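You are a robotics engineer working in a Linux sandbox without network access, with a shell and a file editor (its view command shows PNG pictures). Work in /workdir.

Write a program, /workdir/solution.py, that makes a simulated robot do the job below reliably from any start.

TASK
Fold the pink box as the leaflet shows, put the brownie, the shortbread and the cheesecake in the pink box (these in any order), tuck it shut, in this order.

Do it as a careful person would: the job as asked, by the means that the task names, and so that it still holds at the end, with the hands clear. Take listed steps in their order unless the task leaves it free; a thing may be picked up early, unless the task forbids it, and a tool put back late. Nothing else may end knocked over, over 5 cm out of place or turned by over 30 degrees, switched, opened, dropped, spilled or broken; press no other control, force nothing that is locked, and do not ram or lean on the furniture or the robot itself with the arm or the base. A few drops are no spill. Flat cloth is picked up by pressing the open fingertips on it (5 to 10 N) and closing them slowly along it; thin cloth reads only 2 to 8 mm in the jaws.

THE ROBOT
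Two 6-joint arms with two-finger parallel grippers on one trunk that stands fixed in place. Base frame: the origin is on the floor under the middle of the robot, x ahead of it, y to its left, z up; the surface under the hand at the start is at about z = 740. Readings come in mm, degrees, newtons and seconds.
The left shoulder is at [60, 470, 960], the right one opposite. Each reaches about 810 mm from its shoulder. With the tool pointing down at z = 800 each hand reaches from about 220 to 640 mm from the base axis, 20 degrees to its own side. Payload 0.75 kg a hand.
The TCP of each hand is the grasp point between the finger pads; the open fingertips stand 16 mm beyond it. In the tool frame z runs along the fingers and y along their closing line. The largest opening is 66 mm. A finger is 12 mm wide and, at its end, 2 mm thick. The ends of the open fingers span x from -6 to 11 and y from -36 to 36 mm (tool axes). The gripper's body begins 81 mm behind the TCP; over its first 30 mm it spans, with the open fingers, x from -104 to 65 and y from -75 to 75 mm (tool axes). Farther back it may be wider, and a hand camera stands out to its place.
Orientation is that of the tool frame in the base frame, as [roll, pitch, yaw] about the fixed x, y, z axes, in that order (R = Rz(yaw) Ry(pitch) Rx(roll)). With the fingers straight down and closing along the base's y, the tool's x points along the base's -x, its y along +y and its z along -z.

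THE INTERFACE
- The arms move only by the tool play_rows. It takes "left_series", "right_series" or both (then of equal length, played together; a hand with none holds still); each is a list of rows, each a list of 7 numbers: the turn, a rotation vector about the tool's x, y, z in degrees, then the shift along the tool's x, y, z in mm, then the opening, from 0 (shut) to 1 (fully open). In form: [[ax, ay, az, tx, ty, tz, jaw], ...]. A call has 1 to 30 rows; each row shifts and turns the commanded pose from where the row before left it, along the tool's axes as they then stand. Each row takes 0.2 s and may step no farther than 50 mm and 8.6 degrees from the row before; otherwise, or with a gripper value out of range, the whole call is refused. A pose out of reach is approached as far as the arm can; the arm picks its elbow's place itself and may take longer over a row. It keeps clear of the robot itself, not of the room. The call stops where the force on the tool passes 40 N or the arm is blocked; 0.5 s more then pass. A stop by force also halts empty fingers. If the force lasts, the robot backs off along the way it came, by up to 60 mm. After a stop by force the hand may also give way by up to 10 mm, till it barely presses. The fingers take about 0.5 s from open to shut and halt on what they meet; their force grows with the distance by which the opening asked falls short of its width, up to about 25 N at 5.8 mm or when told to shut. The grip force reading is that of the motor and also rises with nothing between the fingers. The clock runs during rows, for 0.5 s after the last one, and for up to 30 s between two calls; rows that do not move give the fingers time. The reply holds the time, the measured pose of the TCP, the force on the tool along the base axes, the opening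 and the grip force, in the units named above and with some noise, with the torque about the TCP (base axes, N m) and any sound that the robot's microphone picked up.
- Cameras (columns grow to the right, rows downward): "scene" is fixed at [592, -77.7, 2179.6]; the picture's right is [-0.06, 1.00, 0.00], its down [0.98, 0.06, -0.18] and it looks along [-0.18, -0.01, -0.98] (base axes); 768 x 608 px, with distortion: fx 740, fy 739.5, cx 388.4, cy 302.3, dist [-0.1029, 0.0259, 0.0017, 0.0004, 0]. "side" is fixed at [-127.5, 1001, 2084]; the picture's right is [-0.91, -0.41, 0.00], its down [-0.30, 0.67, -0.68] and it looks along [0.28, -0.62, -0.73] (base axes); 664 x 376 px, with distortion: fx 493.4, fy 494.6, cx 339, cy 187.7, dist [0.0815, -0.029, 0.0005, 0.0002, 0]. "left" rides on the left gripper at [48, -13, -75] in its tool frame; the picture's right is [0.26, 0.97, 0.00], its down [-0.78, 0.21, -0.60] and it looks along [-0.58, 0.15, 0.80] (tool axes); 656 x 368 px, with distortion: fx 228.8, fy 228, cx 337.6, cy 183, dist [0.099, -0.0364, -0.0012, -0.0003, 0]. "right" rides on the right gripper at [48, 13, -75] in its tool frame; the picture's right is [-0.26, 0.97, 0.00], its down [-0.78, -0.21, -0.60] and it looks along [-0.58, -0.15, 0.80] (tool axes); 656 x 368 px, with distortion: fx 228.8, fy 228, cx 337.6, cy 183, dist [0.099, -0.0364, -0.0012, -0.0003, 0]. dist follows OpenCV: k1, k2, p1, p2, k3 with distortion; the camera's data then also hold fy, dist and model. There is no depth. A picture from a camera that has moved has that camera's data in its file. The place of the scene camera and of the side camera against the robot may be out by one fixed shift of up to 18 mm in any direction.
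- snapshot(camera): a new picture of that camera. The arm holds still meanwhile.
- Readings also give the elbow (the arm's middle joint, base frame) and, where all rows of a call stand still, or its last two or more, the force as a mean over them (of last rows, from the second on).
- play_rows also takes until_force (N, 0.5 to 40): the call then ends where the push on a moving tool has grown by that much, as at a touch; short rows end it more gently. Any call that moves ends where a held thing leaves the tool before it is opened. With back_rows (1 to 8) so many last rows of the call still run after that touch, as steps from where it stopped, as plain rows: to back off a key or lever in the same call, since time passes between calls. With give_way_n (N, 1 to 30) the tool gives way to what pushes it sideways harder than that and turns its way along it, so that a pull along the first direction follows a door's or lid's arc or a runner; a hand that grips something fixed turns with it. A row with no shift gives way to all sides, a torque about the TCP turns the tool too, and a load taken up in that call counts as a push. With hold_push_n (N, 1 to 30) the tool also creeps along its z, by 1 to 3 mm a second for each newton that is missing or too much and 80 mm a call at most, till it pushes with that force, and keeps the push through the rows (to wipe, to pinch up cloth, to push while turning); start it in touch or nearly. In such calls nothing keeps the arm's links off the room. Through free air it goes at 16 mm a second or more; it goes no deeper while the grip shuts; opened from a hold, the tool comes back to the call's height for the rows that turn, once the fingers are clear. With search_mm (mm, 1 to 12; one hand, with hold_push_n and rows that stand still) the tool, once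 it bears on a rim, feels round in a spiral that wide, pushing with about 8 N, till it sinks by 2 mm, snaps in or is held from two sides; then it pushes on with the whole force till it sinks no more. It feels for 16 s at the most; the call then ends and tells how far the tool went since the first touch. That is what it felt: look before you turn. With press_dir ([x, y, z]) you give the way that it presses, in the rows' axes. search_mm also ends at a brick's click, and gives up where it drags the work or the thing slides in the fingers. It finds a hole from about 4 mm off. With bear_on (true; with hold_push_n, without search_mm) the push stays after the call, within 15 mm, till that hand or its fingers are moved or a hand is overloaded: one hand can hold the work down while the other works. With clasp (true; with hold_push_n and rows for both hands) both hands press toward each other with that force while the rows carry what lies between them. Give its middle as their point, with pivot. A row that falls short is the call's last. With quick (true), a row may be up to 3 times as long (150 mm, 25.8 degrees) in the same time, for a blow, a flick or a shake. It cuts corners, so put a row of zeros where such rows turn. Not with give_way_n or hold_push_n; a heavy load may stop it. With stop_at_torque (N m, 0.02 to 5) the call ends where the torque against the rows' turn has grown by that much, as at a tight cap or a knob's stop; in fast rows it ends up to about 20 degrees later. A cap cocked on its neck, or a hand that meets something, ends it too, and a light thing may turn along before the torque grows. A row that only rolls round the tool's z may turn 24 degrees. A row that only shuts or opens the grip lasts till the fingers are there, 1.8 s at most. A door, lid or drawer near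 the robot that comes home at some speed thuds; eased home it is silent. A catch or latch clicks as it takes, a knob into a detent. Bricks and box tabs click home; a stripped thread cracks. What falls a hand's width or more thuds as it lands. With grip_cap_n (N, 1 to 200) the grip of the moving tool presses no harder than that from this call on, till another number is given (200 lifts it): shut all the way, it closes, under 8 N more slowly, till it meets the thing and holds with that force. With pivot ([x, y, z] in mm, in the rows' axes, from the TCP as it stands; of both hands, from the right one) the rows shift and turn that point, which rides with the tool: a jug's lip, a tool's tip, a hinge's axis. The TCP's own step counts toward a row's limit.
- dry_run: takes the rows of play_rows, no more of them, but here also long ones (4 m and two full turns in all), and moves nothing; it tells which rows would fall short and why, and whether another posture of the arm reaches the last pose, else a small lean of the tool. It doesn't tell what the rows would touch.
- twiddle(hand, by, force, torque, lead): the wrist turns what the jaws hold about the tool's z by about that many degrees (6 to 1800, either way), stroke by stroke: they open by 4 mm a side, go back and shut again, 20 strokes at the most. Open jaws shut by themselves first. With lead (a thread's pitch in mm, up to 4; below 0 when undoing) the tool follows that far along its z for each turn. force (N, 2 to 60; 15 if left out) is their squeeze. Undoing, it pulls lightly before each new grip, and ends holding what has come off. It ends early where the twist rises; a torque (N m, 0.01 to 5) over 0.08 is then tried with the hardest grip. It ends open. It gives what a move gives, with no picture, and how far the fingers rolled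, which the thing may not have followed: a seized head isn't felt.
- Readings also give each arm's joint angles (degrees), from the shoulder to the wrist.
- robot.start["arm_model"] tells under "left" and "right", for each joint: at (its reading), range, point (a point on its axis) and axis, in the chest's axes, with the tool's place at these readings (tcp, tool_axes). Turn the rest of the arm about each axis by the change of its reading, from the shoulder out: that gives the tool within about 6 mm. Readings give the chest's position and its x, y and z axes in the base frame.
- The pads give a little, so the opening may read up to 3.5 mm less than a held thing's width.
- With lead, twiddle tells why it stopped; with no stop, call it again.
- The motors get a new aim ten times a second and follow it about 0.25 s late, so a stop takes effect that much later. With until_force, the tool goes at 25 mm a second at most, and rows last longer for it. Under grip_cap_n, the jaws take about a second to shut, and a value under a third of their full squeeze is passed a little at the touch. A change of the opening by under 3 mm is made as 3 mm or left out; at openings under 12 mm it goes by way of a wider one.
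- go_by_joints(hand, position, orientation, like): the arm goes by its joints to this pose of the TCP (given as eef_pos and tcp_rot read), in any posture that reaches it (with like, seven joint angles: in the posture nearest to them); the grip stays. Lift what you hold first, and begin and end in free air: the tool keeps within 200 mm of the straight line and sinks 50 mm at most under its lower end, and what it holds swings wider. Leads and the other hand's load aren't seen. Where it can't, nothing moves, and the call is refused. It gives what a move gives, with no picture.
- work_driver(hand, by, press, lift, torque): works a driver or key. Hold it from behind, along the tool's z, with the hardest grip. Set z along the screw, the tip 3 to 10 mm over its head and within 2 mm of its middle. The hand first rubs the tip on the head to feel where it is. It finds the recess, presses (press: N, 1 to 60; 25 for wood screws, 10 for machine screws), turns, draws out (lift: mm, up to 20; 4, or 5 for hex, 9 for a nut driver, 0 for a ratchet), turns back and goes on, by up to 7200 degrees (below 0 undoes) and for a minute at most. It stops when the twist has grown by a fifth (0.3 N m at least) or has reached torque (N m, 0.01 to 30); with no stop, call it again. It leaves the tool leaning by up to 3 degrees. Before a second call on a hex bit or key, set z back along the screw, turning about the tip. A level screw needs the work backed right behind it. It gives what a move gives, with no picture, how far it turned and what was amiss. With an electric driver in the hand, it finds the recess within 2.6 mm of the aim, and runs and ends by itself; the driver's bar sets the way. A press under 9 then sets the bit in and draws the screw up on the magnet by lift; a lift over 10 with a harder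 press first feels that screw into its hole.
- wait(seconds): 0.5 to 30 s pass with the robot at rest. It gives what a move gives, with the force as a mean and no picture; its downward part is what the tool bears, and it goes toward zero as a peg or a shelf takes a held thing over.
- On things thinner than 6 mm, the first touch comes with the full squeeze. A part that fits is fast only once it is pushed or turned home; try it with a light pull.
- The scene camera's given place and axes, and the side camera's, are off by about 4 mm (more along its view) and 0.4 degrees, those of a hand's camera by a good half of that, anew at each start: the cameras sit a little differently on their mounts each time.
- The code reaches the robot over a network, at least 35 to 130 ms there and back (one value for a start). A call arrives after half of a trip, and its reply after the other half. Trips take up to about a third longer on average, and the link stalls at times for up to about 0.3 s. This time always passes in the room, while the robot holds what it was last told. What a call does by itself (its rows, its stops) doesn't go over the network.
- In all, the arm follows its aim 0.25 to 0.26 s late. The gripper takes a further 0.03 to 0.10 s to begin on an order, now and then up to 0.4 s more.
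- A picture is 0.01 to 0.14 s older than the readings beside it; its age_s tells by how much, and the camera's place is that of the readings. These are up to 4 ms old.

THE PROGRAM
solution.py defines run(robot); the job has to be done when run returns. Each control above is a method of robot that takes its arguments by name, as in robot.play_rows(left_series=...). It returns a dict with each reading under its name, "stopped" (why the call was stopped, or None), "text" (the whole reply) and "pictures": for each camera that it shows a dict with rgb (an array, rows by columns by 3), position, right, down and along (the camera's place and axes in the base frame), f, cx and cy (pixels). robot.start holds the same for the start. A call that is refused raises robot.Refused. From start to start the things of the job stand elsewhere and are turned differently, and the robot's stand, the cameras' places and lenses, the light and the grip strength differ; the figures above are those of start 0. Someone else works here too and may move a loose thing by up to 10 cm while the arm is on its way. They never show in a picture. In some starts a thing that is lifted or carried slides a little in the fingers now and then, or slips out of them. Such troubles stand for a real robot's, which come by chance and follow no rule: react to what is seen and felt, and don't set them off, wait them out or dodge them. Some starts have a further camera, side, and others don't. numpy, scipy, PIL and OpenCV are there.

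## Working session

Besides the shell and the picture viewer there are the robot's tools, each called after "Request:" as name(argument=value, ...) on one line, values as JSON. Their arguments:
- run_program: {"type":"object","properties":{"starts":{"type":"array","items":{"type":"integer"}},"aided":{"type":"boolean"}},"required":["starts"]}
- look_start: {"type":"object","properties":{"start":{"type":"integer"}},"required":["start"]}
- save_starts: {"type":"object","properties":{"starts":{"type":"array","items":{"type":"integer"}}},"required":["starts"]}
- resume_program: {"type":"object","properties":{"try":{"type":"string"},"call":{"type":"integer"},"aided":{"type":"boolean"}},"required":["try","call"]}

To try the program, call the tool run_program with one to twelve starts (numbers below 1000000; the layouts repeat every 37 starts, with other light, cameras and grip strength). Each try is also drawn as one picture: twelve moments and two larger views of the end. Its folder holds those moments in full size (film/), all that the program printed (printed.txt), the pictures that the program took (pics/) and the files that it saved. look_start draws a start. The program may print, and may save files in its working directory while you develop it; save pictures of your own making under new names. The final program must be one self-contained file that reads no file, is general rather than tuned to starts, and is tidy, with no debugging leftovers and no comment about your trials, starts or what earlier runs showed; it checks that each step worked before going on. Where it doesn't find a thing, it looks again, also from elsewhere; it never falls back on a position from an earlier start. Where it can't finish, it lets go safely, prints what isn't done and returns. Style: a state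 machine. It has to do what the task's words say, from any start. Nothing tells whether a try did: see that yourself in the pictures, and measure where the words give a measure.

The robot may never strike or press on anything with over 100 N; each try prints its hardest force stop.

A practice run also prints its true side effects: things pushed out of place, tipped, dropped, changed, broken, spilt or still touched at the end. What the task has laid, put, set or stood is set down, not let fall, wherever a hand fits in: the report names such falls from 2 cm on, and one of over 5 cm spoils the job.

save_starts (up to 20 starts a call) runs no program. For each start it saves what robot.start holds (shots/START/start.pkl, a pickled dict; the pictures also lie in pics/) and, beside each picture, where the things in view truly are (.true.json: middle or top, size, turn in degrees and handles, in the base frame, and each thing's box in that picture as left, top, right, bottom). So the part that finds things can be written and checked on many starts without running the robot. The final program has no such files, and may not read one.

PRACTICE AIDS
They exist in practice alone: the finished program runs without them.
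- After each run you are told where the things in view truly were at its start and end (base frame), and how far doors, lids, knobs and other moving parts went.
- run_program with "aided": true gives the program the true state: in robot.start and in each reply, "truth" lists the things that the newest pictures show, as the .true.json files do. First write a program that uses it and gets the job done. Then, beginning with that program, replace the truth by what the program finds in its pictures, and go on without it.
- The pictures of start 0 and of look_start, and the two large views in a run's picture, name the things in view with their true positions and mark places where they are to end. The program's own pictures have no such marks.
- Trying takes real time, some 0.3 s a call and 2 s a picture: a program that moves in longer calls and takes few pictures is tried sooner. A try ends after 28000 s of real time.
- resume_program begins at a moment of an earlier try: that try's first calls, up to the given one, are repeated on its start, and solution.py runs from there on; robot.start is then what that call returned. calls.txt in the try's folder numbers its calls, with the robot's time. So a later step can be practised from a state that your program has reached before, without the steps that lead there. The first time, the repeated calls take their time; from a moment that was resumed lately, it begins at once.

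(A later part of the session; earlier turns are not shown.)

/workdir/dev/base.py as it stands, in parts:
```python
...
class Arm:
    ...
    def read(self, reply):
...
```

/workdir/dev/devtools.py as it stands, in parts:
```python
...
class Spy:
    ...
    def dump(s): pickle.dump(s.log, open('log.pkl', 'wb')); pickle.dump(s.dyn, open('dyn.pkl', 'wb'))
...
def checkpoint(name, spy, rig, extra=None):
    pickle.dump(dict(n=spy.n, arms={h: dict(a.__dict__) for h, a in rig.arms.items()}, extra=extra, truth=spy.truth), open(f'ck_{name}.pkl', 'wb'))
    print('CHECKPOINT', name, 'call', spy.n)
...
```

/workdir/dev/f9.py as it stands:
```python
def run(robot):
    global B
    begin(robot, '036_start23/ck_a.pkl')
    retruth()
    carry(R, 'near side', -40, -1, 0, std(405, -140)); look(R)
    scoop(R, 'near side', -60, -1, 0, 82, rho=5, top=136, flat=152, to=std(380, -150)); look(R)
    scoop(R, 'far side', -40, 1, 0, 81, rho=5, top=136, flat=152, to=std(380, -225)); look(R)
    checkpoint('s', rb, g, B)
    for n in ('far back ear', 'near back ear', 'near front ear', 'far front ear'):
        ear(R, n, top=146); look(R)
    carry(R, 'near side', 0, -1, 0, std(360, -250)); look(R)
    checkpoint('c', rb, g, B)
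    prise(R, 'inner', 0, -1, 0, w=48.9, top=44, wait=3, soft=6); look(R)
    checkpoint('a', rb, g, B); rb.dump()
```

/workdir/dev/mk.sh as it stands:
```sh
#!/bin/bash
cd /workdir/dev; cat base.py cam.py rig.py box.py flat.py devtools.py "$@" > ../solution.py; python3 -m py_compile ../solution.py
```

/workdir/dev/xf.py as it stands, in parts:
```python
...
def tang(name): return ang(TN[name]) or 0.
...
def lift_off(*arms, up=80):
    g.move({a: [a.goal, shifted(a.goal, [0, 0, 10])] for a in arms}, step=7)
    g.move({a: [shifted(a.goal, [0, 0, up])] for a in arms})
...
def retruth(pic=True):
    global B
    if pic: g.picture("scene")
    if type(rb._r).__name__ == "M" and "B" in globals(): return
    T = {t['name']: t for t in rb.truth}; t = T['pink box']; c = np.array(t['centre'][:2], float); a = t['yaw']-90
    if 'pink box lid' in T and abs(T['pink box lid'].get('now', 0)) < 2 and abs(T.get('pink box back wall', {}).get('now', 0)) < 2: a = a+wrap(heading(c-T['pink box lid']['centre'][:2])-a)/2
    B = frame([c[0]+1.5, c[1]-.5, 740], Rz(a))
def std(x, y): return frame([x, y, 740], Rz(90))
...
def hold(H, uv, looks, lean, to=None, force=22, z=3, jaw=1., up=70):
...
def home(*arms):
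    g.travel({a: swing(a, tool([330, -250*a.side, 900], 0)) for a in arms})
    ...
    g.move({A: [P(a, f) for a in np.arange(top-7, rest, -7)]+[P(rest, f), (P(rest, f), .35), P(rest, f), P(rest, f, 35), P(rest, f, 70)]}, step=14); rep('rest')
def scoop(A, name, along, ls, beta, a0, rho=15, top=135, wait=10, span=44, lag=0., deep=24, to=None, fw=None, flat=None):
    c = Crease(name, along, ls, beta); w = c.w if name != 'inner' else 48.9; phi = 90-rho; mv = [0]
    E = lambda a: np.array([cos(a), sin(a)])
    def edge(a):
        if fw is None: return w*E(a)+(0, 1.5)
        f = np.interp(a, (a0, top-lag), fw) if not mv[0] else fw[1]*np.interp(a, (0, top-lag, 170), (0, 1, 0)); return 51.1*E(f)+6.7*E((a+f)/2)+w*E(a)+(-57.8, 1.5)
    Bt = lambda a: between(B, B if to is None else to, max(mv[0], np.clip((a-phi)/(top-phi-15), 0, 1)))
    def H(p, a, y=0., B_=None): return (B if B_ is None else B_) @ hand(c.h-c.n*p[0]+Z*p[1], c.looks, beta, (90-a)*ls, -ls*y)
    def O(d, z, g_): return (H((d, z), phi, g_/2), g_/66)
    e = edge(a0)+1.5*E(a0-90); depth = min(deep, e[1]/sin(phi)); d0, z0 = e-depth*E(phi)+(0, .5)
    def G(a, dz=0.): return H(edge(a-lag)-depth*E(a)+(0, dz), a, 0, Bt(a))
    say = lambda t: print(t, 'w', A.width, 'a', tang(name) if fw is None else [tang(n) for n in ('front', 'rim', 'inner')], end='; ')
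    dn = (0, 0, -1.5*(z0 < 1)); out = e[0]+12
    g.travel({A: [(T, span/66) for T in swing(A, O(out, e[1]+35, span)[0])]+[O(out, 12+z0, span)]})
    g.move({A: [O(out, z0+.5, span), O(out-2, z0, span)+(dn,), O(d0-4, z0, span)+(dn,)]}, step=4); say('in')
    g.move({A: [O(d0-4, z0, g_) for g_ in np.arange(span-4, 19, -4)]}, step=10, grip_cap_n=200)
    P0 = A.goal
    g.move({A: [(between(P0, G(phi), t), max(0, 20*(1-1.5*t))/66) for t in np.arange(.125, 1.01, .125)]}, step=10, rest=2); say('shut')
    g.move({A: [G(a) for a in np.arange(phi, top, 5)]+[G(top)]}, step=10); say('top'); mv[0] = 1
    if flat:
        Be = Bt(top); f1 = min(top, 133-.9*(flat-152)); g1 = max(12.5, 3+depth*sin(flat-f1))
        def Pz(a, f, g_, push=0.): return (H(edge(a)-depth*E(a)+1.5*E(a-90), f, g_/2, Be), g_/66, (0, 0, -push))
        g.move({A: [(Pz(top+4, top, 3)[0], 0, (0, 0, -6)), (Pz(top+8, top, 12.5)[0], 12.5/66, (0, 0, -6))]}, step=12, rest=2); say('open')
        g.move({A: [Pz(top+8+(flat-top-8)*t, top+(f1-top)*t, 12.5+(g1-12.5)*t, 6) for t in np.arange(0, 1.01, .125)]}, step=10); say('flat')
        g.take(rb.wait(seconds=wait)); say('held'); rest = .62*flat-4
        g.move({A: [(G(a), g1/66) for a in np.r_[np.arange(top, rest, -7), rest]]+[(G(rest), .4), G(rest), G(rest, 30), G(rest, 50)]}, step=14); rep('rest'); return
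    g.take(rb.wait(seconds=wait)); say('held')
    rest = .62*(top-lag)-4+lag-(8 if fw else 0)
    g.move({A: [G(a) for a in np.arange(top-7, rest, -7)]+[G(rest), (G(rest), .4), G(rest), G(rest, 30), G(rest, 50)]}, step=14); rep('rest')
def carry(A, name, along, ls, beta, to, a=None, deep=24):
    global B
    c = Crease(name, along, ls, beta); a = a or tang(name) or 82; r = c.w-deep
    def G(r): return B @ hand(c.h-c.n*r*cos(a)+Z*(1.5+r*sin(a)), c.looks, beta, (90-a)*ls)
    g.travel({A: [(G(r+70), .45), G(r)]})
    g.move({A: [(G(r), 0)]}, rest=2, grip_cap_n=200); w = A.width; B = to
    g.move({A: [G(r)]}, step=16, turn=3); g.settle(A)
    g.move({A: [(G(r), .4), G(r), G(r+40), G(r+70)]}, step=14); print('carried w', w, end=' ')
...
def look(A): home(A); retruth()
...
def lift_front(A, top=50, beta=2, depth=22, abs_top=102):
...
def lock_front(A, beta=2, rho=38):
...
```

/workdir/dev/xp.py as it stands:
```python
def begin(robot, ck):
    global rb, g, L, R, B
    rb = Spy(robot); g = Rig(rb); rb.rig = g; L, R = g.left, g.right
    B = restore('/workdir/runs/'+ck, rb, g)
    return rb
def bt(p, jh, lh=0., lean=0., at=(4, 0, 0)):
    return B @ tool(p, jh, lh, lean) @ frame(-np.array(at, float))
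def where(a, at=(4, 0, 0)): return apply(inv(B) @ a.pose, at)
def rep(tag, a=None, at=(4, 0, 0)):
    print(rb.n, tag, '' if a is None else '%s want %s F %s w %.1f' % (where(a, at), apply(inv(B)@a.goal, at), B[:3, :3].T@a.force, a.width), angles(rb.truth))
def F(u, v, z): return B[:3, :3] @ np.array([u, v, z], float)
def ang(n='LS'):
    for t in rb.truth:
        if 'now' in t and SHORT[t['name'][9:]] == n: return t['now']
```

```bash
cd /workdir; cat dev/cam.py dev/flat.py dev/devtools.py dev/mock.py dev/coll.py dev/e3.py
```

```text
# ---------------------------------------------------------------- cameras
def camera_pose(pic):
    axes = np.stack([pic['right'], pic['down'], pic['along']], 1)
    return frame(pic['position'], Rotation.from_matrix(axes).as_matrix())


def project(pic, points):
    """Pixels of points given in the camera's frame."""
    depth = np.maximum(points[..., 2], 1e-3)
    x, y = np.clip(points[..., 0] / depth, -1.9, 1.9), np.clip(points[..., 1] / depth, -1.9, 1.9)
    k1, k2, p1, p2, k3 = pic.get('dist', np.zeros(5))
    r2 = np.minimum(x * x + y * y, 3.2)
    g = 1 + r2 * (k1 + r2 * (k2 + r2 * k3))
    return np.stack([pic['f'] * (x * g + 2 * p1 * x * y + p2 * (r2 + 2 * x * x)) + pic['cx'],
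                     pic.get('fy', pic['f']) * (y * g + p1 * (r2 + 2 * y * y) + 2 * p2 * x * y) + pic['cy']], -1)


def rays(pic, pixels):
    K = np.array([[pic['f'], 0, pic['cx']], [0, pic.get('fy', pic['f']), pic['cy']], [0, 0, 1.]])
    xy = cv2.undistortPointsIter(np.asarray(pixels, float).reshape(-1, 1, 2), K,
                                 np.array(pic.get('dist', np.zeros(5)), float), None, None, (3, 30, 1e-9))
    return np.c_[xy.reshape(-1, 2), np.ones(len(xy))]


TABLE = 740.
HALF = [(203.3, 0), (203.3, 32.5), (206.3, 34.5), (206.3, 66), (203.3, 68), (203.3, 86), (154.4, 88.5), (147.7, 88.5), (147.7, 92), (96.6, 92), (96.6, 94.5), (152.5, 94.5), (152.5, 131), (133, 141), (93.2, 141), (93.2, 142.7), (-93.2, 142.7), (-93.2, 141), (-132, 141), (-152, 131), (-152, 94.5), (-96.6, 94.5), (-96.6, 92), (-147.7, 92), (-147.7, 87.2), (-155, 87.2), (-156, 95), (-162, 105), (-178, 118), (-202, 130.5), (-308, 130.5), (-325, 87.2), (-331, 87.2), (-331, 83), (-374.5, 70.5)]
OUT = np.array(HALF + [(u, -v) for u, v in HALF[:0:-1]])
SLOTS = [np.array([(88, s*33), (91.8, s*33), (91.8, s*68), (88, s*68)])[::-s] for s in (1, -1)]
def samples(polys, ds=3):
    P = []; N = []
    for poly in polys:
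        for a, b in zip(poly, np.roll(poly, -1, 0)):
            L = np.linalg.norm(b-a)
            if L < 6: continue
            t = (b-a)/L
            for s in np.linspace(2, L-2, max(2, int(L/ds))): P.append(a+t*s); N.append([t[1], -t[0]])
    return np.array(P), np.array(N)
def flat_fit(cam, T, radii=(30, 20, 12, 6, 4, 3, 3), dbg=None):
    f = cv2.GaussianBlur(cam['rgb'].astype(np.float32), (0, 0), 0.7)+2; bg = f[..., 2]/f[..., 1]; rg = f[..., 0]/f[..., 1]
    blue = f[..., 2]; H, W = blue.shape
    pink = ((bg > 0.85) & (rg > 1.13) & (blue > 50)).astype(np.float32)
    wood = ((bg < 0.72) & (rg > 1.2) & (f[..., 0] > 45)).astype(np.float32)
    P2, N2 = samples([OUT]+SLOTS); app = apply
    for rad in radii:
        c = inv(T)[:3, 3]
        z = np.where(((c[:2]-P2)*N2).sum(1) > 0, 0.3, 2.9)
        P = np.c_[P2, z]; N = np.c_[N2, 0*z]; Tn = np.c_[-N2[:, 1], N2[:, 0], 0*z]
        Pc = app(T, P); uv = project(cam, Pc)
        t = project(cam, app(T, P+Tn*.5))-uv; n = np.c_[t[:, 1], -t[:, 0]]; n /= np.linalg.norm(n, axis=1)[:, None]+1e-9
        n *= np.sign(((project(cam, app(T, P+N*.5))-uv)*n).sum(1))[:, None]
        ok = (Pc[:, 2] > 20) & (np.hypot(Pc[:, 0], Pc[:, 1]) < 1.6*Pc[:, 2]) & (uv[:, 0] > 4) & (uv[:, 0] < W-5) & (uv[:, 1] > 4) & (uv[:, 1] < H-5)
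        P, uv, n = P[ok], uv[ok], n[ok]
        if len(P) < 20: return T, 0, 9, None
        s = np.arange(-rad-3, rad+3.1, .5)
        G = (uv[:, None]+s[None, :, None]*n[:, None]).astype(np.float32)
        smp = lambda im: cv2.remap(im, G[..., 0], G[..., 1], cv2.INTER_LINEAR, borderMode=cv2.BORDER_CONSTANT)
        pk, wd, bl = smp(pink), smp(wood), smp(blue)
        sc = (bl[:, 5:-7]-bl[:, 7:-5])*(pk[:, :-12] > .5)*((wd[:, 12:] > .5) | (wd[:, 9:-3] > .5))
        sc = sc*(1-0.3*np.abs(s[6:-6])/rad)
        k = sc.argmax(1); i = np.arange(len(k)); good = (sc[i, k] > 8) & (k > 0) & (k < sc.shape[1]-1)
        gr = bl[:, 5:-7]-bl[:, 7:-5]; kk = np.clip(k, 1, sc.shape[1]-2)
        a, b, c = gr[i, kk-1], gr[i, kk], gr[i, kk+1]
        off = s[6:-6][k]+.5*np.clip(.5*(a-c)/np.minimum(a-2*b+c, -1e-3), -1, 1)
        P, n, tgt = P[good], n[good], (uv+off[:, None]*n)[good]
        if len(P) < 20: return T, 0, 9, None
        for it in range(4):
            res = lambda T: ((project(cam, app(T, P))-tgt)*n).sum(1)
            r0 = res(T)
            J = np.stack([(res(twist(e*.01)@T)-r0)/.01 for e in np.eye(6)], 1)
            w = 1/(1+(r0/max(.6, rad/4))**2)
            Hs = J.T@(J*w[:, None])
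            T = twist(np.linalg.solve(Hs+np.diag([.02]*3+[.05]*3)*(rad*rad/4), -J.T@(w*r0)))@T
    r0 = res(T)
    return T, int((abs(r0) < 1).sum()), float(np.median(abs(r0))), Hs
def calibrate(rig, views, B0):
    """views: (arm, q, box->camera, information)"""
    arms = list(rig.arms.values())
    prior = np.r_[np.tile(np.r_[1, .6, .6, 2, 2, 2.5, 2, 2, 2, .3, .3, .3], 2), 30, 30, 1., 5]
    W = [np.linalg.cholesky(inv(inv(H+1e-6*np.eye(6))*.7**2+np.diag([.4]*3+[.08]*3)**2)).T for _, _, _, H in views]
    def box(x): return frame(B0[:3, 3]+x[24:27], Rz(x[27])@B0[:3, :3])
    def errs(x):
        out = []
        for arm, q, T, _ in views:
            y = x[12*arms.index(arm):][:12]
            out.append(untwist(inv(arm.fk(q+y[:6])@arm.given_mount@twist(y[6:]))@box(x)@inv(T)))
        return out
    x = least_squares(lambda x: np.r_[np.concatenate([w@e for w, e in zip(W, errs(x*prior))]), x], np.zeros(28), loss='soft_l1', f_scale=2).x*prior
    for i, arm in enumerate(arms):
        q = arm.ik(arm.goal)-arm.offset
        arm.offset = x[12*i:12*i+6]; arm.mount = arm.given_mount@twist(x[12*i+6:12*i+12]); arm.goal = arm.fk(q+arm.offset)
        print(arm.name, 'offset', arm.offset.round(2).tolist(), 'mount', x[12*i+6:12*i+12].round(2).tolist())
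    return box(x)


import pickle, os, time, sys
np.set_printoptions(precision=1, suppress=True, linewidth=220)
SHORT = {'back wall': 'BW', 'front wall': 'FW', 'wall top': 'WT', 'inner wall': 'IW', 'left side': 'LS', 'right side': 'RS', 'left back ear': 'lb', 'left front ear': 'lf', 'right back ear': 'rb', 'right front ear': 'rf', 'lid': 'LID', 'lid flap': 'FL', 'left lid wing': 'LW', 'right lid wing': 'RW'}
class Spy:
    """Counts calls, keeps the newest truth, logs pictures."""
    def __init__(s, robot):
        s._r = robot; s.start = robot.start; s.Refused = robot.Refused; s.n = 0; s.truth = robot.start.get('truth'); s.log = []; s.rig = None; s.dyn = []
    def __getattr__(s, name):
        f = getattr(s._r, name)
        def call(**kw):
            r = f(**kw); s.n += 1
            if r.get('truth'): s.truth = r['truth']
            extra = [l for l in r['text'].split('\n') if l and not l.startswith(('time_s', 'left_', 'right_', 'chest', 'left joints allow', 'right joints allow', 'taken', 'stops so far'))]
            if extra: print('   !!', s.n, [e[:200] for e in extra])
            if name == 'snapshot' and s.rig is not None:
                s.log.append(dict(n=s.n, cam=kw['camera'], pic=r['pictures'][kw['camera']], truth=s.truth, arms={h: dict(q=a.q.copy(), pose=a.pose, mount=a.mount, offset=a.offset.copy(), width=a.width) for h, a in s.rig.arms.items()}))
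            if s.rig is not None and name != 'snapshot':
                s.dyn.append(dict(n=s.n, t=r['time_s'], truth=s.truth, arms={h: dict(aim=a.aim, goal=a.goal, lead=a.lead, bias=a.bias, push=a.push, offset=a.offset, pos=r[h+'_eef_pos'], rot=r[h+'_tcp_rot'], F=r[h+'_force'], M=r[h+'_ft_torque'], w=r[h+'_grip_width']) for h, a in s.rig.arms.items()}))
            return r
        return call
    def dump(s): pickle.dump(s.log, open('log.pkl', 'wb')); pickle.dump(s.dyn, open('dyn.pkl', 'wb'))
def true_box(truth):
    T = {t['name']: t for t in truth}
    P = np.array([T[n][k] for n in ('pink box back wall', 'pink box front wall') for k in ('pivot',) if n in T] + [T['pink box']['centre']])[:, :2]
    a = T['pink box']['yaw']-90
    if len(P) == 3: a = (a + a + wrap(heading(P[1]-P[0])-a))/2
    return frame([*T['pink box']['centre'][:2], 740], Rz(a))
def angles(truth):
    if not truth: return ''
    A = {SHORT[t['name'][9:]]: t['now'] for t in truth if 'now' in t}
    return ' '.join('%s=%.0f' % (k, A[k]) for k in SHORT.values() if k in A and abs(A[k]) > .5) + ' | ' + ' '.join('%s y%d t%s' % ([int(v) for v in t['centre']], t['yaw'], t['tilt']) for t in truth if t['name'] == 'pink box')
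def checkpoint(name, spy, rig, extra=None):
    pickle.dump(dict(n=spy.n, arms={h: dict(a.__dict__) for h, a in rig.arms.items()}, extra=extra, truth=spy.truth), open(f'ck_{name}.pkl', 'wb'))
    print('CHECKPOINT', name, 'call', spy.n)
def restore(path, spy, rig):
    d = pickle.load(open(path, 'rb')); spy.n = d['n']
    for h, a in rig.arms.items(): a.__dict__.update(d['arms'][h])
    return d['extra']
"""Kinematic stand-in: runs solution.py with arms that follow exactly, to catch unreachable poses and slips of the pen."""
import sys,pickle,runpy,io,contextlib,os,re
import numpy as np
from scipy.spatial.transform import Rotation as Ro
src=open('/workdir/solution.py').read(); ck=re.findall(r"begin\(robot, '([^']*)'",src)
S=re.findall(r'start(\d+)',ck[-1])[0]; st=pickle.load(open(f'/workdir/shots/{S}/start.pkl','rb'))
import json
truth=pickle.load(open('/workdir/runs/'+ck[-1],'rb')).get('truth') or json.load(open(f'/workdir/shots/{S}/pics/000_scene.true.json'))['things']
class M:
    Refused=RuntimeError
    def __init__(s):
        s.T={}; s.w={}; s.t=0
        d=pickle.load(open('/workdir/runs/'+ck[-1],'rb'))
        for h in ('left','right'):
            T=d['arms'][h]['aim'].copy(); T[:3,3]-=16*T[:3,2]; s.T[h]=T; s.w[h]=d['arms'][h]['jaw']*66
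        s.start=dict(st); s.start.update(s.rd())
    def rd(s):
        r=dict(stopped=None,text='',time_s=s.t,truth=truth,pictures=st['pictures'])
        for h in s.T: r.update({h+'_eef_pos':s.T[h][:3,3].tolist(),h+'_tcp_rot':Ro.from_matrix(s.T[h][:3,:3]).as_euler('xyz',degrees=True).tolist(),h+'_grip_width':s.w[h],h+'_force':[0,0,0],h+'_ft_torque':[0,0,0],h+'_joint angles':[0]*7,h+'_gripper_force':0})
        return r
    def play_rows(s,**k):
        for h in s.T:
            for r in k.get(h+'_series',[]):
                D=np.eye(4); D[:3,:3]=Ro.from_rotvec(np.radians(r[:3])).as_matrix(); D[:3,3]=r[3:6]; s.T[h]=s.T[h]@D; s.w[h]=66*r[6]
        return s.rd()
    def snapshot(s,camera): return s.rd()
    def wait(s,seconds): return s.rd()
os.chdir('/tmp'); f=io.StringIO()
try:
    with contextlib.redirect_stdout(f): runpy.run_path('/workdir/solution.py')['run'](M())
    print('mock ok')
finally:
    out=f.getvalue().split('\n'); print('\n'.join(l for l in out if '-v' in sys.argv or 'reach' in l or l.startswith('#')))
from scipy.spatial import cKDTree
def _box(x, y, z, d=7):
    ax = [np.linspace(a, b, max(2, int((b-a)/d)+2)) for a, b in (x, y, z)]
    G = np.stack(np.meshgrid(*ax, indexing='ij'), -1); m = np.zeros(G.shape[:3], bool)
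    m[[0, -1]] = m[:, [0, -1]] = m[:, :, [0, -1]] = True
    return G[m]
BODY = np.vstack([_box((-30, 35), (-80, 80), (-118, -90)), _box((35, 65), (-30, 30), (-115, -84)), _box((-104, -30), (-25, 25), (-150, -100)), _box((-35, 35), (-35, 35), (-250, -116), 10)])
def _finger():
    P = []
    for z in np.arange(0, 89, 5.):
        f = lambda *v: np.interp(z, (0, 45, 65, 88), v)
        P.append(_box((f(-2, -20, -28, -20), f(10.3, 21, 26, 20)), (f(0, 4, 2, 0), f(2, 24, 28, 25)), (-z, -z)))
    return np.unique(np.vstack(P), axis=0)
FING = _finger()
def fingers(jaw): F = FING+[0, 33*jaw, 0]; return np.vstack([F, F*[1, -1, 1]])
def cloud(T, jaw): return apply(T, np.vstack([BODY, fingers(jaw)]))
def _pp():
    out = {}
    for n, p in PANELS.items():
        lo, hi = p.outline.min(0), p.outline.max(0)
        G = np.stack(np.meshgrid(*[np.linspace(a, b, int((b-a)/6)+2) for a, b in zip(lo, hi)]), -1).reshape(-1, 2)
        G = G[[cv2.pointPolygonTest(p.outline.astype(np.float32), tuple(map(float, q)), True) > -.5 for q in G]]
        out[n] = np.c_[G, np.full(len(G), 1.5)]
    return out
PP = _pp()
def box_cloud(B, ang, skip=()):
    P = unfolded(ang); C = np.vstack([apply(B@P[n], PP[n]) for n in PP if n not in skip]+[[[0, 0, 2000.]]])
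    return C[C[:, 2] > 746]
def gap(A, Bc): return cKDTree(A).query(Bc, distance_upper_bound=60)[0].min().clip(0, 60)
def platform(C): return np.hypot(np.maximum(C[:, 0]-180, 0), np.maximum(C[:, 2]-832, 0)).min()
def leaflet(C, x0=578): return (x0+(C[:, 2]-740)*.6-C[:, 0]).min()*.85
def run(robot):
    robot = Spy(robot); g = Rig(robot); robot.rig = g; L, R = g.left, g.right
    B = true_box(robot.truth); c = B[:3, 3]
    views = []
    for arm, other in ((R, L), (L, R)):
        g.move({other: [(tool([330, 330*-other.side, 960], 0), 1.)]})
        out = heading(c-arm.shoulder)
        for yaw, lh, lean, r, z in ((-70, 180, 10, 0, 130), (0, 180, 30, 0, 150), (70, 180, 10, 0, 130), (70, 0, 25, 40, 60), (0, 0, 25, 20, 70), (-70, 0, 25, 40, 60), (-20, 90, 25, -30, 70), (20, -90, 25, -30, 70)):
            T = tool(c+Rz(out)@[r-30, 0, z], out+yaw, out+lh, lean)
            while arm.room(T) < 4: T = shifted(T, Rz(out)@[-10, 0, 0])
            g.travel({arm: [T]})
            e0 = (arm.goal-arm.pose)[:3, 3]; eq = arm.ik(arm.goal)-arm.q
            pic = g.picture(arm.name)
            Tc, n, m, H = flat_fit(pic, inv(arm.pose@arm.mount)@B)
            print(n, round(m, 2), end='; ')
            if n > 100 and m < .3: views.append((arm, arm.q, Tc, H))
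        g.move({arm: [shifted(arm.goal, [0, 0, 80])]})
    B = calibrate(g, views, B); print(B[:3, 3], heading(B[:, 0]))
    g.travel({L: [(tool([330, 250, 900], 0), 0.)], R: [(tool([330, -250, 900], 0), 0.)]})
    checkpoint('cal', robot, g, B)
    robot.dump()
```

```bash
cd /workdir; python3 - <<'E'
s=open('dev/xf.py').read()
s=s.replace("def scoop(A, name, along, ls, beta, a0, rho=15, top=135, wait=10, span=44, lag=0., deep=24, to=None, fw=None, flat=None):\n","def scoop(*a, **k):\n    global B\n    scoop_(*a, **k)\n    if k.get('to') is not None: B = k['to']\ndef scoop_(A, name, along, ls, beta, a0, rho=15, top=135, wait=10, span=44, lag=0., deep=24, to=None, fw=None, flat=None):\n")
open('dev/xf.py','w').write(s)
E
dev/mk.sh xp.py xf.py f9.py; python3 dev/mock.py
```

```text
mock ok
# far back ear (1, 16) 25.64217352537855
# near back ear (1, 0) 7.5305937620687775
# near front ear (-1, 0) 15.72111522160483
# far front ear (-1, -8) 16.830865490435496
```

Request:
resume_program(try="036_start23", call=124, aided=true)

```text
start 23: the program ran to its end; ended at 512 s after 78 calls; force stops 0; side effects: none; picture: runs/045_start23/film.png
truly, at the start (base frame, mm): pink box middle [396.0, -62.0, 741.0], turned 178.0 degrees; brownie middle [436.0, 206.0, 751.0], turned -148.0 degrees; pink box inside top [396.0, -64.0, 743.0], turned 178.0 degrees; shortbread middle [308.0, 267.0, 749.0], turned -5.0 degrees; cheesecake middle [529.0, 270.0, 751.0], turned 179.0 degrees; pink box right side middle [279.0, -57.0, 741.0], turned to 0.0 degrees (shut 90.0, open 0.0); pink box front wall middle [401.0, 60.0, 741.0], turned to -0.0 degrees (shut 90.0, open 0.0); pink box back wall middle [391.0, -184.0, 741.0], turned to -0.0 degrees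 (shut 90.0, open 0.0); pink box right front ear middle [284.0, 65.0, 741.0], turned to -0.0 degrees (shut 90.0, open 0.0); pink box right back ear middle [274.0, -179.0, 741.0], turned to 0.0 degrees (shut 90.0, open 0.0); pink box wall top middle [402.0, 89.0, 741.0], turned to -0.0 degrees (shut 90.0, open 0.0); pink box left side middle [513.0, -67.0, 741.0], turned to 0.0 degrees (shut 90.0, open 0.0); pink box inner wall middle [404.0, 117.0, 741.0], turned to 0.0 degrees (shut 90.0, open 0.0); pink box left front ear middle [518.0, 55.0, 741.0], turned to -0.0 degrees (shut 90.0, open 0.0); pink box left back ear middle [508.0, -189.0, 741.0], turned to 0.0 degrees (shut 90.0, open 0.0); pink box lid middle [386.0, -301.0, 741.0], turned to 0.0 degrees (shut 90.0, open 0.0)
truly, at the end (base frame, mm): pink box middle [358.0, -253.0, 742.0], turned -179.0 degrees; brownie middle [436.0, 206.0, 751.0], turned -148.0 degrees; pink box inside top [358.0, -255.0, 743.0], turned -179.0 degrees; shortbread middle [308.0, 267.0, 749.0], turned -5.0 degrees; cheesecake middle [529.0, 270.0, 751.0], turned 179.0 degrees; pink box right side middle [263.0, -255.0, 767.0], turned to 81.4 degrees (shut 90.0, open 0.0); pink box right front ear middle [290.0, -157.0, 771.0], turned to 82.2 degrees (shut 90.0, open 0.0); pink box right back ear middle [292.0, -352.0, 771.0], turned to 79.8 degrees (shut 90.0, open 0.0); pink box left side middle [453.0, -252.0, 767.0], turned to 82.3 degrees (shut 90.0, open 0.0); pink box left front ear middle [423.0, -152.0, 771.0], turned to 77.3 degrees (shut 90.0, open 0.0); pink box left back ear middle [429.0, -358.0, 770.0], turned to 64.4 degrees (shut 90.0, open 0.0); pink box front wall middle [357.0, -131.0, 742.0], turned to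 -0.0 degrees (shut 90.0, open 0.0); pink box back wall middle [360.0, -375.0, 742.0], turned to 0.0 degrees (shut 90.0, open 0.0); pink box wall top middle [356.0, -102.0, 742.0], turned to 8.8 degrees (shut 90.0, open 0.0); pink box inner wall middle [356.0, -75.0, 750.0], turned to 9.5 degrees (shut 90.0, open 0.0); pink box lid middle [362.0, -492.0, 741.0], turned to 0.0 degrees (shut 90.0, open 0.0)
truly, parts that move: pink box right side turns from 90 (shut) to 0 (open) degrees: 0 at the start, 0 to 136.8 on the way, 81.4 at the end; pink box front wall turns from 90 (shut) to 0 (open) degrees: -0 at the start, -0.2 to 0.5 on the way, -0 at the end; pink box back wall turns from 90 (shut) to 0 (open) degrees: -0 at the start, -0.7 to 0.7 on the way, 0 at the end; pink box right front ear turns from 90 (shut) to 0 (open) degrees: -0 at the start, -3.3 to 138.8 on the way, 82.2 at the end; pink box right back ear turns from 90 (shut) to 0 (open) degrees: 0 at the start, -3.4 to 134.9 on the way, 79.8 at the end; pink box wall top turns from 90 (shut) to 0 (open) degrees: -0 at the start, -0 to 25.3 on the way, 8.8 at the end; pink box left side turns from 90 (shut) to 0 (open) degrees: 0 at the start, 0 to 134.7 on the way, 82.3 at the end; pink box inner wall turns from 90 (shut) to 0 (open) degrees: 0 at the start, 0 to 26.2 on the way, 9.5 at the end
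carried w 1.8 in w 43.8 a 81.9; shut w 1.8 a 84.2; top w 1.9 a 134.8; open w 14.1 a 136.1; flat w 14.2 a 136.8; held w 14.1 a 136.8; 142 rest  LS=81 RS=79 lb=-1 rb=-1 rf=-1 RW=1 | [389, -146, 741] y-179 t0
in w 44.2 a 81.0; shut w 1.8 a 83.9; top w 1.9 a 134.7; open w 13.4 a 134.7; flat w 13.4 a 134.5; held w 13.3 a 131.4; 153 rest  LS=81 RS=79 lb=-1 lf=-1 rb=-1 LW=1 | [366, -226, 741] y-178 t0
CHECKPOINT s call 155
# far back ear (1, 16) 25.183766545093338
-1.9 84.1 yaw 92.0 w 1.8; 115.9 84.8 yaw 66.0 w 1.9; 160 rest  LS=82 RS=79 lb=64 lf=-1 rb=-1 LW=1 RW=1 | [413, -191, 742] y156 t0
# near back ear (-1, 0) 11.480548981311083
-0.2 84.4 yaw 66.0 w 1.8; 134.9 85.8 yaw 74.0 w 1.9; 167 rest  LS=82 RS=82 lb=64 rb=80 rf=-1 LW=1 RW=1 | [404, -171, 742] y164 t0
# near front ear (-1, 0) 21.876960727267836
-1.2 84.3 yaw 74.0 w 1.8; 138.8 84.5 yaw 71.0 w 1.8; 174 rest  LS=82 RS=83 lb=64 lf=-1 rb=80 rf=82 | [394, -176, 741] y161 t0
# far front ear (-1, -8) 4.907512595353043
-0.7 84.2 yaw 71.0 w 1.8; 130.9 84.0 yaw 83.0 w 1.8; 181 rest  LS=82 RS=82 lb=64 lf=77 rb=80 rf=82 | [410, -197, 741] y173 t0
carried w 1.8 CHECKPOINT c call 190
20: w 57.3 (13.1, 12.6) F [12. -6. 22.]; 28: w 56.6 (19.7, 14.9) F [ 8. -4. 25.]; 36: w 56.0 (22.7, 20.4) F [ 6. -2. 26.]; 44: w 53.9 (25.3, 26.2) F [ 2.  1. 21.]; inner prise w 58.1 53.8 3.7 ang 26.2 F [ 2.9  0.7 21.1]
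200 prised  WT=9 IW=10 LS=82 RS=81 lb=64 lf=77 rb=80 rf=82 | [358, -253, 742] y-179 t0
CHECKPOINT a call 202
```

```bash
cd /workdir; tail -n 20 dev/f5.py dev/f6.py dev/f7.py dev/f8.py; cat runs/044_start23/printed.txt; cat runs/040_start23/printed.txt | tail -12
```

```text
==> dev/f5.py <==
def run(robot):
    global B
    begin(robot, '035_start23/ck_a.pkl')
    retruth()
    carry(R, 'far side', -70, 1, 12, std(446, -150)); look(R); rep('carried')
    fold(R, 'near side', (-50, -1, 0), (-60, -1, 0), to=std(405, -130))
    carry(R, 'near side', -40, -1, 0, std(410, -60)); look(R); rep('carried')
    checkpoint('a', rb, g, B); rb.dump()

==> dev/f6.py <==
def run(robot):
    global B
    begin(robot, '036_start23/ck_a.pkl')
    retruth()
    carry(R, 'near side', -40, -1, 0, std(380, -225)); look(R); rep('carried')
    for n in ('far back ear', 'near back ear', 'near front ear', 'far front ear'):
        ear(R, n); look(R)
    rep('ears')
    checkpoint('a', rb, g, B); rb.dump()

==> dev/f7.py <==
def run(robot):
    global B
    begin(robot, '040_start23/ck_c.pkl')
    retruth()
    prise(R, 'inner', 0, -1, 0, w=48.9, top=44, wait=3); look(R)
    S = lambda: tang('front')+tang('rim')+tang('inner')
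    scoop(R, 'inner', 0, -1, 0, max(S(), 10), lag=5, top=135, fw=(0, 6), flat=180); look(R)
    carry(R, 'near side', 0, -1, 0, std(385, -90)); look(R); rep('carried')
    checkpoint('a', rb, g, B); rb.dump()

==> dev/f8.py <==
def run(robot):
    global B
    begin(robot, '042_start23/ck_l.pkl')
    retruth()
    lock_front(L)
    home(L); lift_off(R); look(R); rep('end')
    checkpoint('a', rb, g, B); rb.dump()
under [118.8  30.3] w 65.9 F [4. 4. 2.] [23.0, 0.9, 73.5, 79.8, 96.4, 79.5]  [383, -90, 741] y180 t0;
up [76.5 65.8] w 65.9 F [9. 5. 2.] [85.3, 0.9, 73.5, 77.9, 88.4, 88.4]  [383, -90, 741] y180 t0;
over [81.2 59.4] w 45.1 F [-1. -3.  1.] [90.1, 0.9, 73.4, 77.7, 89.7, 89.7]  [382, -91, 741] y-180 t0;
level [80.2 52.2] w 39.0 F [7. 2. 6.] [90.7, 3.6, 88.5, 78.2, 91.9, 91.0]  [382, -91, 741] y-180 t0;
down [79.5 51.3] w 34.6 F [12.  6. 20.] [90.6, 5.9, 98.4, 79.9, 91.0, 90.6]  [383, -91, 741] y-180 t0;
down [80.2 47.9] w 32.3 F [14.  5. 26.] [90.6, 5.4, 106.9, 81.1, 90.6, 90.6]  [383, -91, 741] y-180 t0;
wait [82.  39.8] w 29.0 F [12.  6. 20.] [90.5, 12.8, 115.5, 83.4, 90.6, 90.6]  [383, -91, 741] y-180 t0;
shut [87.1 39.5] w 19.5 F [-2. -1. 14.] [89.8, 21.6, 121.1, 85.1, 89.6, 89.6]  [383, -91, 741] y-180 t0;
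held [90.6 39. ] w 11.4 F [ 5.  3. 16.] [90.5, 39.9, 124.6, 87.0, 89.9, 89.9]  [383, -91, 741] y-180 t0;
held [92.5 36.5] w 8.0 F [ 3.  2. 15.] [90.6, 56.6, 122.0, 87.6, 90.0, 90.0]  [383, -91, 741] y-180 t0;
held [92.4 36.3] w 7.8 F [ 0.  0. 15.] [90.5, 58.5, 120.8, 87.8, 90.0, 90.0]  [383, -91, 741] y-180 t0;
free [95.9 80.4] w 26.9 F [ 0.  0. -4.] [51.0, 31.6, 74.7, 82.5, 81.3, 81.2]  [383, -91, 741] y-180 t0;
246 end  WT=32 IW=75 LS=82 RS=82 lb=74 rb=78 LW=1 RW=1 | [382, -91, 741] y-180 t0
CHECKPOINT a call 246
carried w 1.8 180 carried  LS=80 RS=81 lb=74 lf=80 rb=78 rf=79 | [359, -245, 741] y-179 t0
CHECKPOINT c call 180
16: w 57.0 10.8 F [12. -6. 23.]; 24: w 56.3 15.7 F [11. -6. 25.]; 32: w 55.5 25.0 F [10. -4. 24.]; 40: w 50.4 34.3 F [ 8. -4. 18.]; 48: w 49.8 43.1 F [ 7. -4. 18.]; inner prise w 57.8 49.6 4.4 ang 46.1 F [ 9.1 -4.9 18.3]
190 prised  WT=1 IW=22 LS=80 RS=81 lb=74 lf=80 rb=78 rf=78 | [358, -256, 742] y-178 t0
in w 43.8 a [-0.1, 1.2, 22.3];    !! 195 ['stopped in row 6 (right hand): the held thing left the tool; the commanded pose is now the measured one']
   STOP stopped in row 6 (right hand): the held thing left the tool; the commanded pose is now the measured one []
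shut w 1.9 a [5.1, 11.7, 57.1]; top w 1.9 a [10.7, 12.0, 104.1]; held w 1.9 a [10.1, 10.7, 106.6]; 199 rest  FW=1 WT=1 IW=62 LS=80 RS=81 lb=74 lf=80 rb=78 rf=78 | [358, -252, 742] y-178 t0
in w 43.8 a [0.9, 1.4, 62.1]; shut w 1.8 a [0.7, 2.3, 74.4]; top w 1.9 a [7.4, 8.6, 123.3]; held w 1.9 a [7.4, 8.6, 123.8]; 208 rest  FW=1 WT=1 IW=73 LS=80 RS=80 lb=74 lf=80 rb=78 rf=78 | [356, -254, 741] y-178 t0
carried w 1.8 217 carried  WT=1 IW=73 LS=80 RS=80 lb=74 rb=78 LW=1 RW=1 | [382, -90, 742] y180 t0
CHECKPOINT a call 217
```

```bash
cd /workdir; cat > dev/f10.py <<'E'
def run(robot):
    global B
    begin(robot, '045_start23/ck_a.pkl')
    retruth()
    S = lambda: tang('front')+tang('rim')+tang('inner')
    scoop(R, 'inner', 0, -1, 0, max(S(), 10), lag=5, top=140, fw=(0, 6)); look(R)
    checkpoint('s', rb, g, B)
    carry(R, 'near side', 0, -1, 0, std(385, -90)); look(R); rep('carried')
    checkpoint('c', rb, g, B)
    hold(R, (-39, -30), -6, 24, force=20, jaw=.5)
    lift_front(L)
    checkpoint('l', rb, g, B)
    lock_front(L)
    home(L); lift_off(R); look(R); rep('end')
    checkpoint('a', rb, g, B); rb.dump()
E
dev/mk.sh xp.py xf.py f10.py; python3 dev/mock.py
```

```text
mock ok
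```

Request:
resume_program(try="045_start23", call=202, aided=true)

```text
start 23: the program ran to its end; ended at 633 s after 45 calls; force stops 0; side effects: none; picture: runs/046_start23/film.png
truly, at the start (base frame, mm): pink box middle [396.0, -62.0, 741.0], turned 178.0 degrees; brownie middle [436.0, 206.0, 751.0], turned -148.0 degrees; pink box inside top [396.0, -64.0, 743.0], turned 178.0 degrees; shortbread middle [308.0, 267.0, 749.0], turned -5.0 degrees; cheesecake middle [529.0, 270.0, 751.0], turned 179.0 degrees; pink box right side middle [279.0, -57.0, 741.0], turned to 0.0 degrees (shut 90.0, open 0.0); pink box front wall middle [401.0, 60.0, 741.0], turned to -0.0 degrees (shut 90.0, open 0.0); pink box back wall middle [391.0, -184.0, 741.0], turned to -0.0 degrees (shut 90.0, open 0.0); pink box right front ear middle [284.0, 65.0, 741.0], turned to -0.0 degrees (shut 90.0, open 0.0); pink box right back ear middle [274.0, -179.0, 741.0], turned to 0.0 degrees (shut 90.0, open 0.0); pink box wall top middle [402.0, 89.0, 741.0], turned to -0.0 degrees (shut 90.0, open 0.0); pink box left side middle [513.0, -67.0, 741.0], turned to 0.0 degrees (shut 90.0, open 0.0); pink box inner wall middle [404.0, 117.0, 741.0], turned to 0.0 degrees (shut 90.0, open 0.0); pink box left front ear middle [518.0, 55.0, 741.0], turned to -0.0 degrees (shut 90.0, open 0.0); pink box left back ear middle [508.0, -189.0, 741.0], turned to 0.0 degrees (shut 90.0, open 0.0); pink box lid middle [386.0, -301.0, 741.0], turned to 0.0 degrees (shut 90.0, open 0.0)
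truly, at the end (base frame, mm): pink box middle [384.0, -90.0, 741.0], turned -178.0 degrees; brownie middle [436.0, 206.0, 751.0], turned -148.0 degrees; pink box inside top [384.0, -92.0, 743.0], turned -178.0 degrees; shortbread middle [308.0, 267.0, 749.0], turned -5.0 degrees; cheesecake middle [529.0, 270.0, 751.0], turned 179.0 degrees; pink box right back ear middle [320.0, -191.0, 770.0], turned to 79.4 degrees (shut 90.0, open 0.0); pink box back wall middle [388.0, -212.0, 742.0], turned to 0.1 degrees (shut 90.0, open 0.0); pink box right lid wing middle [284.0, -336.0, 742.0], turned to 0.5 degrees (shut 90.0, open 0.0); pink box lid middle [391.0, -329.0, 742.0], turned to -0.1 degrees (shut 90.0, open 0.0); pink box left back ear middle [456.0, -193.0, 770.0], turned to 64.4 degrees (shut 90.0, open 0.0); pink box right side middle [289.0, -93.0, 767.0], turned to 82.6 degrees (shut 90.0, open 0.0); pink box wall top middle [379.0, 39.0, 784.0], turned to 32.1 degrees (shut 90.0, open 0.0); pink box left lid wing middle [499.0, -329.0, 742.0], turned to 0.6 degrees (shut 90.0, open 0.0); pink box inner wall middle [380.0, 17.0, 798.0], turned to 73.0 degrees (shut 90.0, open 0.0); pink box lid flap middle [395.0, -442.0, 742.0], turned to 0.1 degrees (shut 90.0, open 0.0); pink box left side middle [478.0, -87.0, 767.0], turned to 82.2 degrees (shut 90.0, open 0.0)
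truly, parts that move: pink box right side turns from 90 (shut) to 0 (open) degrees: 0 at the start, 0 to 136.8 on the way, 82.6 at the end; pink box front wall turns from 90 (shut) to 0 (open) degrees: -0 at the start, -0.2 to 90.7 on the way, 50.7 at the end; pink box back wall turns from 90 (shut) to 0 (open) degrees: -0 at the start, -0.7 to 0.7 on the way, 0.1 at the end; pink box right front ear turns from 90 (shut) to 0 (open) degrees: -0 at the start, -3.3 to 138.8 on the way, 82.4 at the end; pink box right back ear turns from 90 (shut) to 0 (open) degrees: 0 at the start, -3.4 to 134.9 on the way, 79.4 at the end; pink box wall top turns from 90 (shut) to 0 (open) degrees: -0 at the start, -0 to 58.4 on the way, 32.1 at the end; pink box left side turns from 90 (shut) to 0 (open) degrees: 0 at the start, 0 to 134.7 on the way, 82.2 at the end; pink box inner wall turns from 90 (shut) to 0 (open) degrees: 0 at the start, 0 to 123.9 on the way, 73 at the end
in w 43.8 a [0.0, 8.8, 9.5]; shut w 1.9 a [3.0, 28.4, 41.1]; top w 1.9 a [9.3, 28.3, 100.5]; held w 1.9 a [9.2, 26.5, 103.1]; 210 rest  FW=1 WT=14 IW=60 LS=82 RS=81 lb=64 lf=77 rb=80 rf=82 | [354, -249, 741] y-179 t0
CHECKPOINT s call 212
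carried w 1.8 221 carried  WT=14 IW=60 LS=82 RS=81 lb=64 rb=80 LW=1 RW=1 | [383, -90, 741] y-179 t0
CHECKPOINT c call 221
grip [163.6  28.7] w 1.9 F [4. 2. 0.] [0.7, 12.5, 60.4, 80.9, 81.9, 77.0]  [383, -89, 741] y-179 t0;
lifted [131.3  70.4] w 1.9 F [11.  3. -2.] [46.5, 12.5, 44.1, 80.9, 81.9, 78.4]  [384, -89, 741] y-179 t0;
rest [140.8  91. ] w 25.9 F [ 0. -0. -3.] [22.9, 13.6, 60.4, 80.9, 81.8, 77.5]  [384, -89, 741] y-179 t0;
CHECKPOINT l call 229
under [118.6  33. ] w 65.9 F [5. 4. 2.] [22.9, 13.6, 60.4, 80.9, 98.1, 77.5]  [384, -89, 741] y-179 t0;
up [75.1 67.4] w 65.9 F [9. 4. 2.] [88.3, 13.6, 60.3, 79.3, 89.2, 89.2]  [384, -89, 741] y-179 t0;
over [83.3 63.6] w 45.0 F [-3. -4. -2.] [86.9, 13.2, 60.3, 78.8, 88.8, 88.8]  [383, -91, 741] y-178 t0;
level [80.4 54.1] w 39.2 F [8. 3. 6.] [89.7, 12.4, 77.5, 78.8, 90.6, 91.3]  [383, -91, 741] y-178 t0;
down [78.9 51.6] w 34.7 F [10.  4. 17.] [90.7, 11.9, 91.3, 79.7, 91.5, 91.6]  [383, -91, 741] y-178 t0;
down [80.2 47.7] w 31.7 F [11.  5. 23.] [90.6, 11.5, 102.0, 81.1, 91.1, 91.1]  [383, -91, 741] y-178 t0;
wait [82.2 39.3] w 27.7 F [ 2. -0. 15.] [90.6, 22.7, 109.2, 83.8, 91.3, 91.3]  [384, -91, 741] y-178 t0;
shut [87.9 39.1] w 17.6 F [-3. -1. 12.] [89.6, 31.3, 117.5, 85.6, 89.6, 89.6]  [384, -91, 741] y-178 t0;
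held [91.1 37.7] w 10.6 F [ 2.  1. 10.] [90.5, 45.3, 123.9, 87.2, 89.9, 89.9]  [384, -91, 741] y-178 t0;
held [92.1 36.1] w 8.0 F [-1. -1.  9.] [90.5, 57.5, 121.4, 87.7, 90.0, 90.0]  [384, -91, 741] y-178 t0;
held [92.2 36. ] w 8.0 F [-1. -0.  9.] [90.5, 58.4, 120.8, 87.8, 90.0, 90.0]  [384, -91, 741] y-178 t0;
free [98.  83.7] w 25.9 F [-1. -0. -3.] [50.7, 32.1, 73.0, 82.6, 82.4, 81.0]  [384, -90, 741] y-178 t0;
247 end  WT=32 IW=73 LS=82 RS=83 lb=64 rb=79 LW=1 | [384, -90, 741] y-178 t0
CHECKPOINT a call 247
```

```bash
cd /workdir; cat dev/opt.py; cat dev/s7.py
```

```text
for f in ('base','box','coll'): exec(open(f'/workdir/dev/{f}.py').read())
L,R=Arm('left'),Arm('right')
# signed distance to the gripper as boxes (tool frame, origin at the fingertips)
BOXES=[((-30,35),(-80,80),(-118,-90)),((35,65),(-30,30),(-115,-84)),((-104,-30),(-25,25),(-150,-100)),((-35,35),(-35,35),(-250,-116))]
def sd_box(P,b):
    b=np.array(b,float); q=abs(P-b.mean(1))-(b[:,1]-b[:,0])/2
    return norm(np.maximum(q,0),axis=1)+np.minimum(q.max(1),0)
def sd_body(T,P):
    P=apply(inv(T),P); return np.min([sd_box(P,b) for b in BOXES],0)
def sd_fing(T,jaw,P):
    P=apply(inv(T),P); z=-P[:,2]; f=lambda *v: np.interp(z,(0,45,65,88),v); y=abs(P[:,1])-33*jaw
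    q=np.stack([np.maximum(f(-2,-20,-28,-20)-P[:,0],P[:,0]-f(10.3,21,26,20)),np.maximum(f(0,4,2,0)-y,y-f(2,24,28,25)),np.maximum(-z,z-90)],1)
    return norm(np.maximum(q,0),axis=1)+np.minimum(q.max(1),0)
def sd(T,jaw,P): return np.minimum(sd_body(T,P),sd_fing(T,jaw,P))
BODYS=np.vstack([_box(*b,16) for b in BOXES]); FS=FING[::5]
def small(T,jaw): F=FS+[0,33*jaw,0]; return apply(T,np.vstack([BODYS,F,F*[1,-1,1]]))
def boxpts(B,ang,skip=()):
    P=unfolded(ang); C=np.vstack([apply(B@P[n],PP[n][::2]) for n in PP if n not in skip]+[[[0,0,2000.]]]); return C[C[:,2]>747]
def plat(C): return sd_box(C,((-200,180),(-700,700),(600,832))).min()
def minimize(f,lo,hi,N=900,seed=0,restarts=3):
    rng=np.random.default_rng(seed); lo,hi=np.array(lo,float),np.array(hi,float); out=[]
    for r in range(restarts):
        bx,bs=None,1e18
        for i in range(N//restarts):
            t=i/(N/restarts)
            x=(rng.uniform(lo,hi) if t<.25 else np.clip(bx+(hi-lo)*rng.normal(size=len(lo))*(rng.random(len(lo))<.6)*.2*(1.08-t),lo,hi)).round()
            s,m=f(x)
            if s<bs: bs,bx,bm=s,x,m
        out.append((bs,bx,bm))
    return min(out,key=lambda o:o[0])
def pen(m,want=25): return sum(max(0,want-v)**2 for v in m.values())
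def show(m): return {k:int(v) for k,v in m.items() if v<25}
def holder(B,H,u,v,yaw,lean,z=3):
    hl=round(heading((apply(B,[u,v,0])-H.shoulder)@B[:3,:3])+yaw); return B@hand([u,v,z],hl,lean),hl
def both(B,H,TH,F,steps,skipF=(),hjaw=1.):
    """steps: (pose, jaw, angles)"""
    m={'roomH':min(H.room(TH),H.room(shifted(TH,[0,0,50])))*3,'roomF':min(F.room(T) for T,_,_ in steps)*3}
    if min(m.values())<0: return m
    CH=small(TH,hjaw); m['Htab']=apply(TH,BODYS)[:,2].min()-740; m['Hplat']=plat(CH); m['edge']=apply(TH,[[10,33*hjaw,0],[10,-33*hjaw,0]])[:,0].min()-305
    for T,j,A in steps:
        C=small(T,j); P=boxpts(B,A); P2=boxpts(B,A,skipF)
        for k,v in (('hh',sd(TH,hjaw,C).min()),('plat',plat(C)),('leaf',leaflet(C)+8),('Hbox',sd(TH,hjaw,P).min()+8),('Fbox',min(sd_body(T,P).min(),sd_fing(T,j,P2).min()+5)+8),('Ftab',apply(T,BODYS)[:,2].min()-740)): m[k]=min(m.get(k,99),v)
    return m
exec(open('/workdir/dev/opt.py').read())
import sys
A={'far side':80,'near side':80,**{n:78 for n in PANELS if 'ear' in n}}
def steps(B,v,beta,ls):
    S=lambda u,z,ro,g: (B@hand([u,v,z],180-90*ls,beta,ro*ls,-ls*g/2),g/66)
    return [S(160,30,17,0),S(128,72,-12,0),S(170,3,38,66),S(97,48,38,66),S(97,46,0,36),S(97,22,0,10),S(97,90,0,20)]
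for ls in (-1,1):
  for ymax in (-130,-90):
    def f(x):
        u,v,lk,ln,j,lv,beta,bx=x; B=frame([bx,ymax,740],Rz(90)); TH=B@hand([u,v,3],lk,ln); j=j/10; st=steps(B,lv,beta,ls)
        m={'roomH':min(R.room(TH),R.room(shifted(TH,[0,0,60])))*3,'roomF':min(L.room(T) for T,_ in st)*3}
        if min(m.values())>0:
            CH=small(TH,j); m['Hbox']=sd(TH,j,boxpts(B,A)).min()+5; m['Htab']=apply(TH,BODYS)[:,2].min()-740; m['plat']=min(plat(CH),*[plat(small(T,k)) for T,k in st]); m['hh']=min(sd(TH,j,small(T,k)).min() for T,k in st)-5
        return pen(m)+(3000 if len(m)<3 else 0)+.02*beta**2+2*max(0,-u-10)+.5*abs(v-lv)+(10-j*10)*3,m
    s,x,m=minimize(f,[-60,-65,-90,0,3,-30,-25,340],[20,65,40,43,10,55,25,420],2400,restarts=4)
    print(ls,ymax,'cost %.0f'%s,'u v lk ln j | lv beta bx',x,show(m),flush=True)
```

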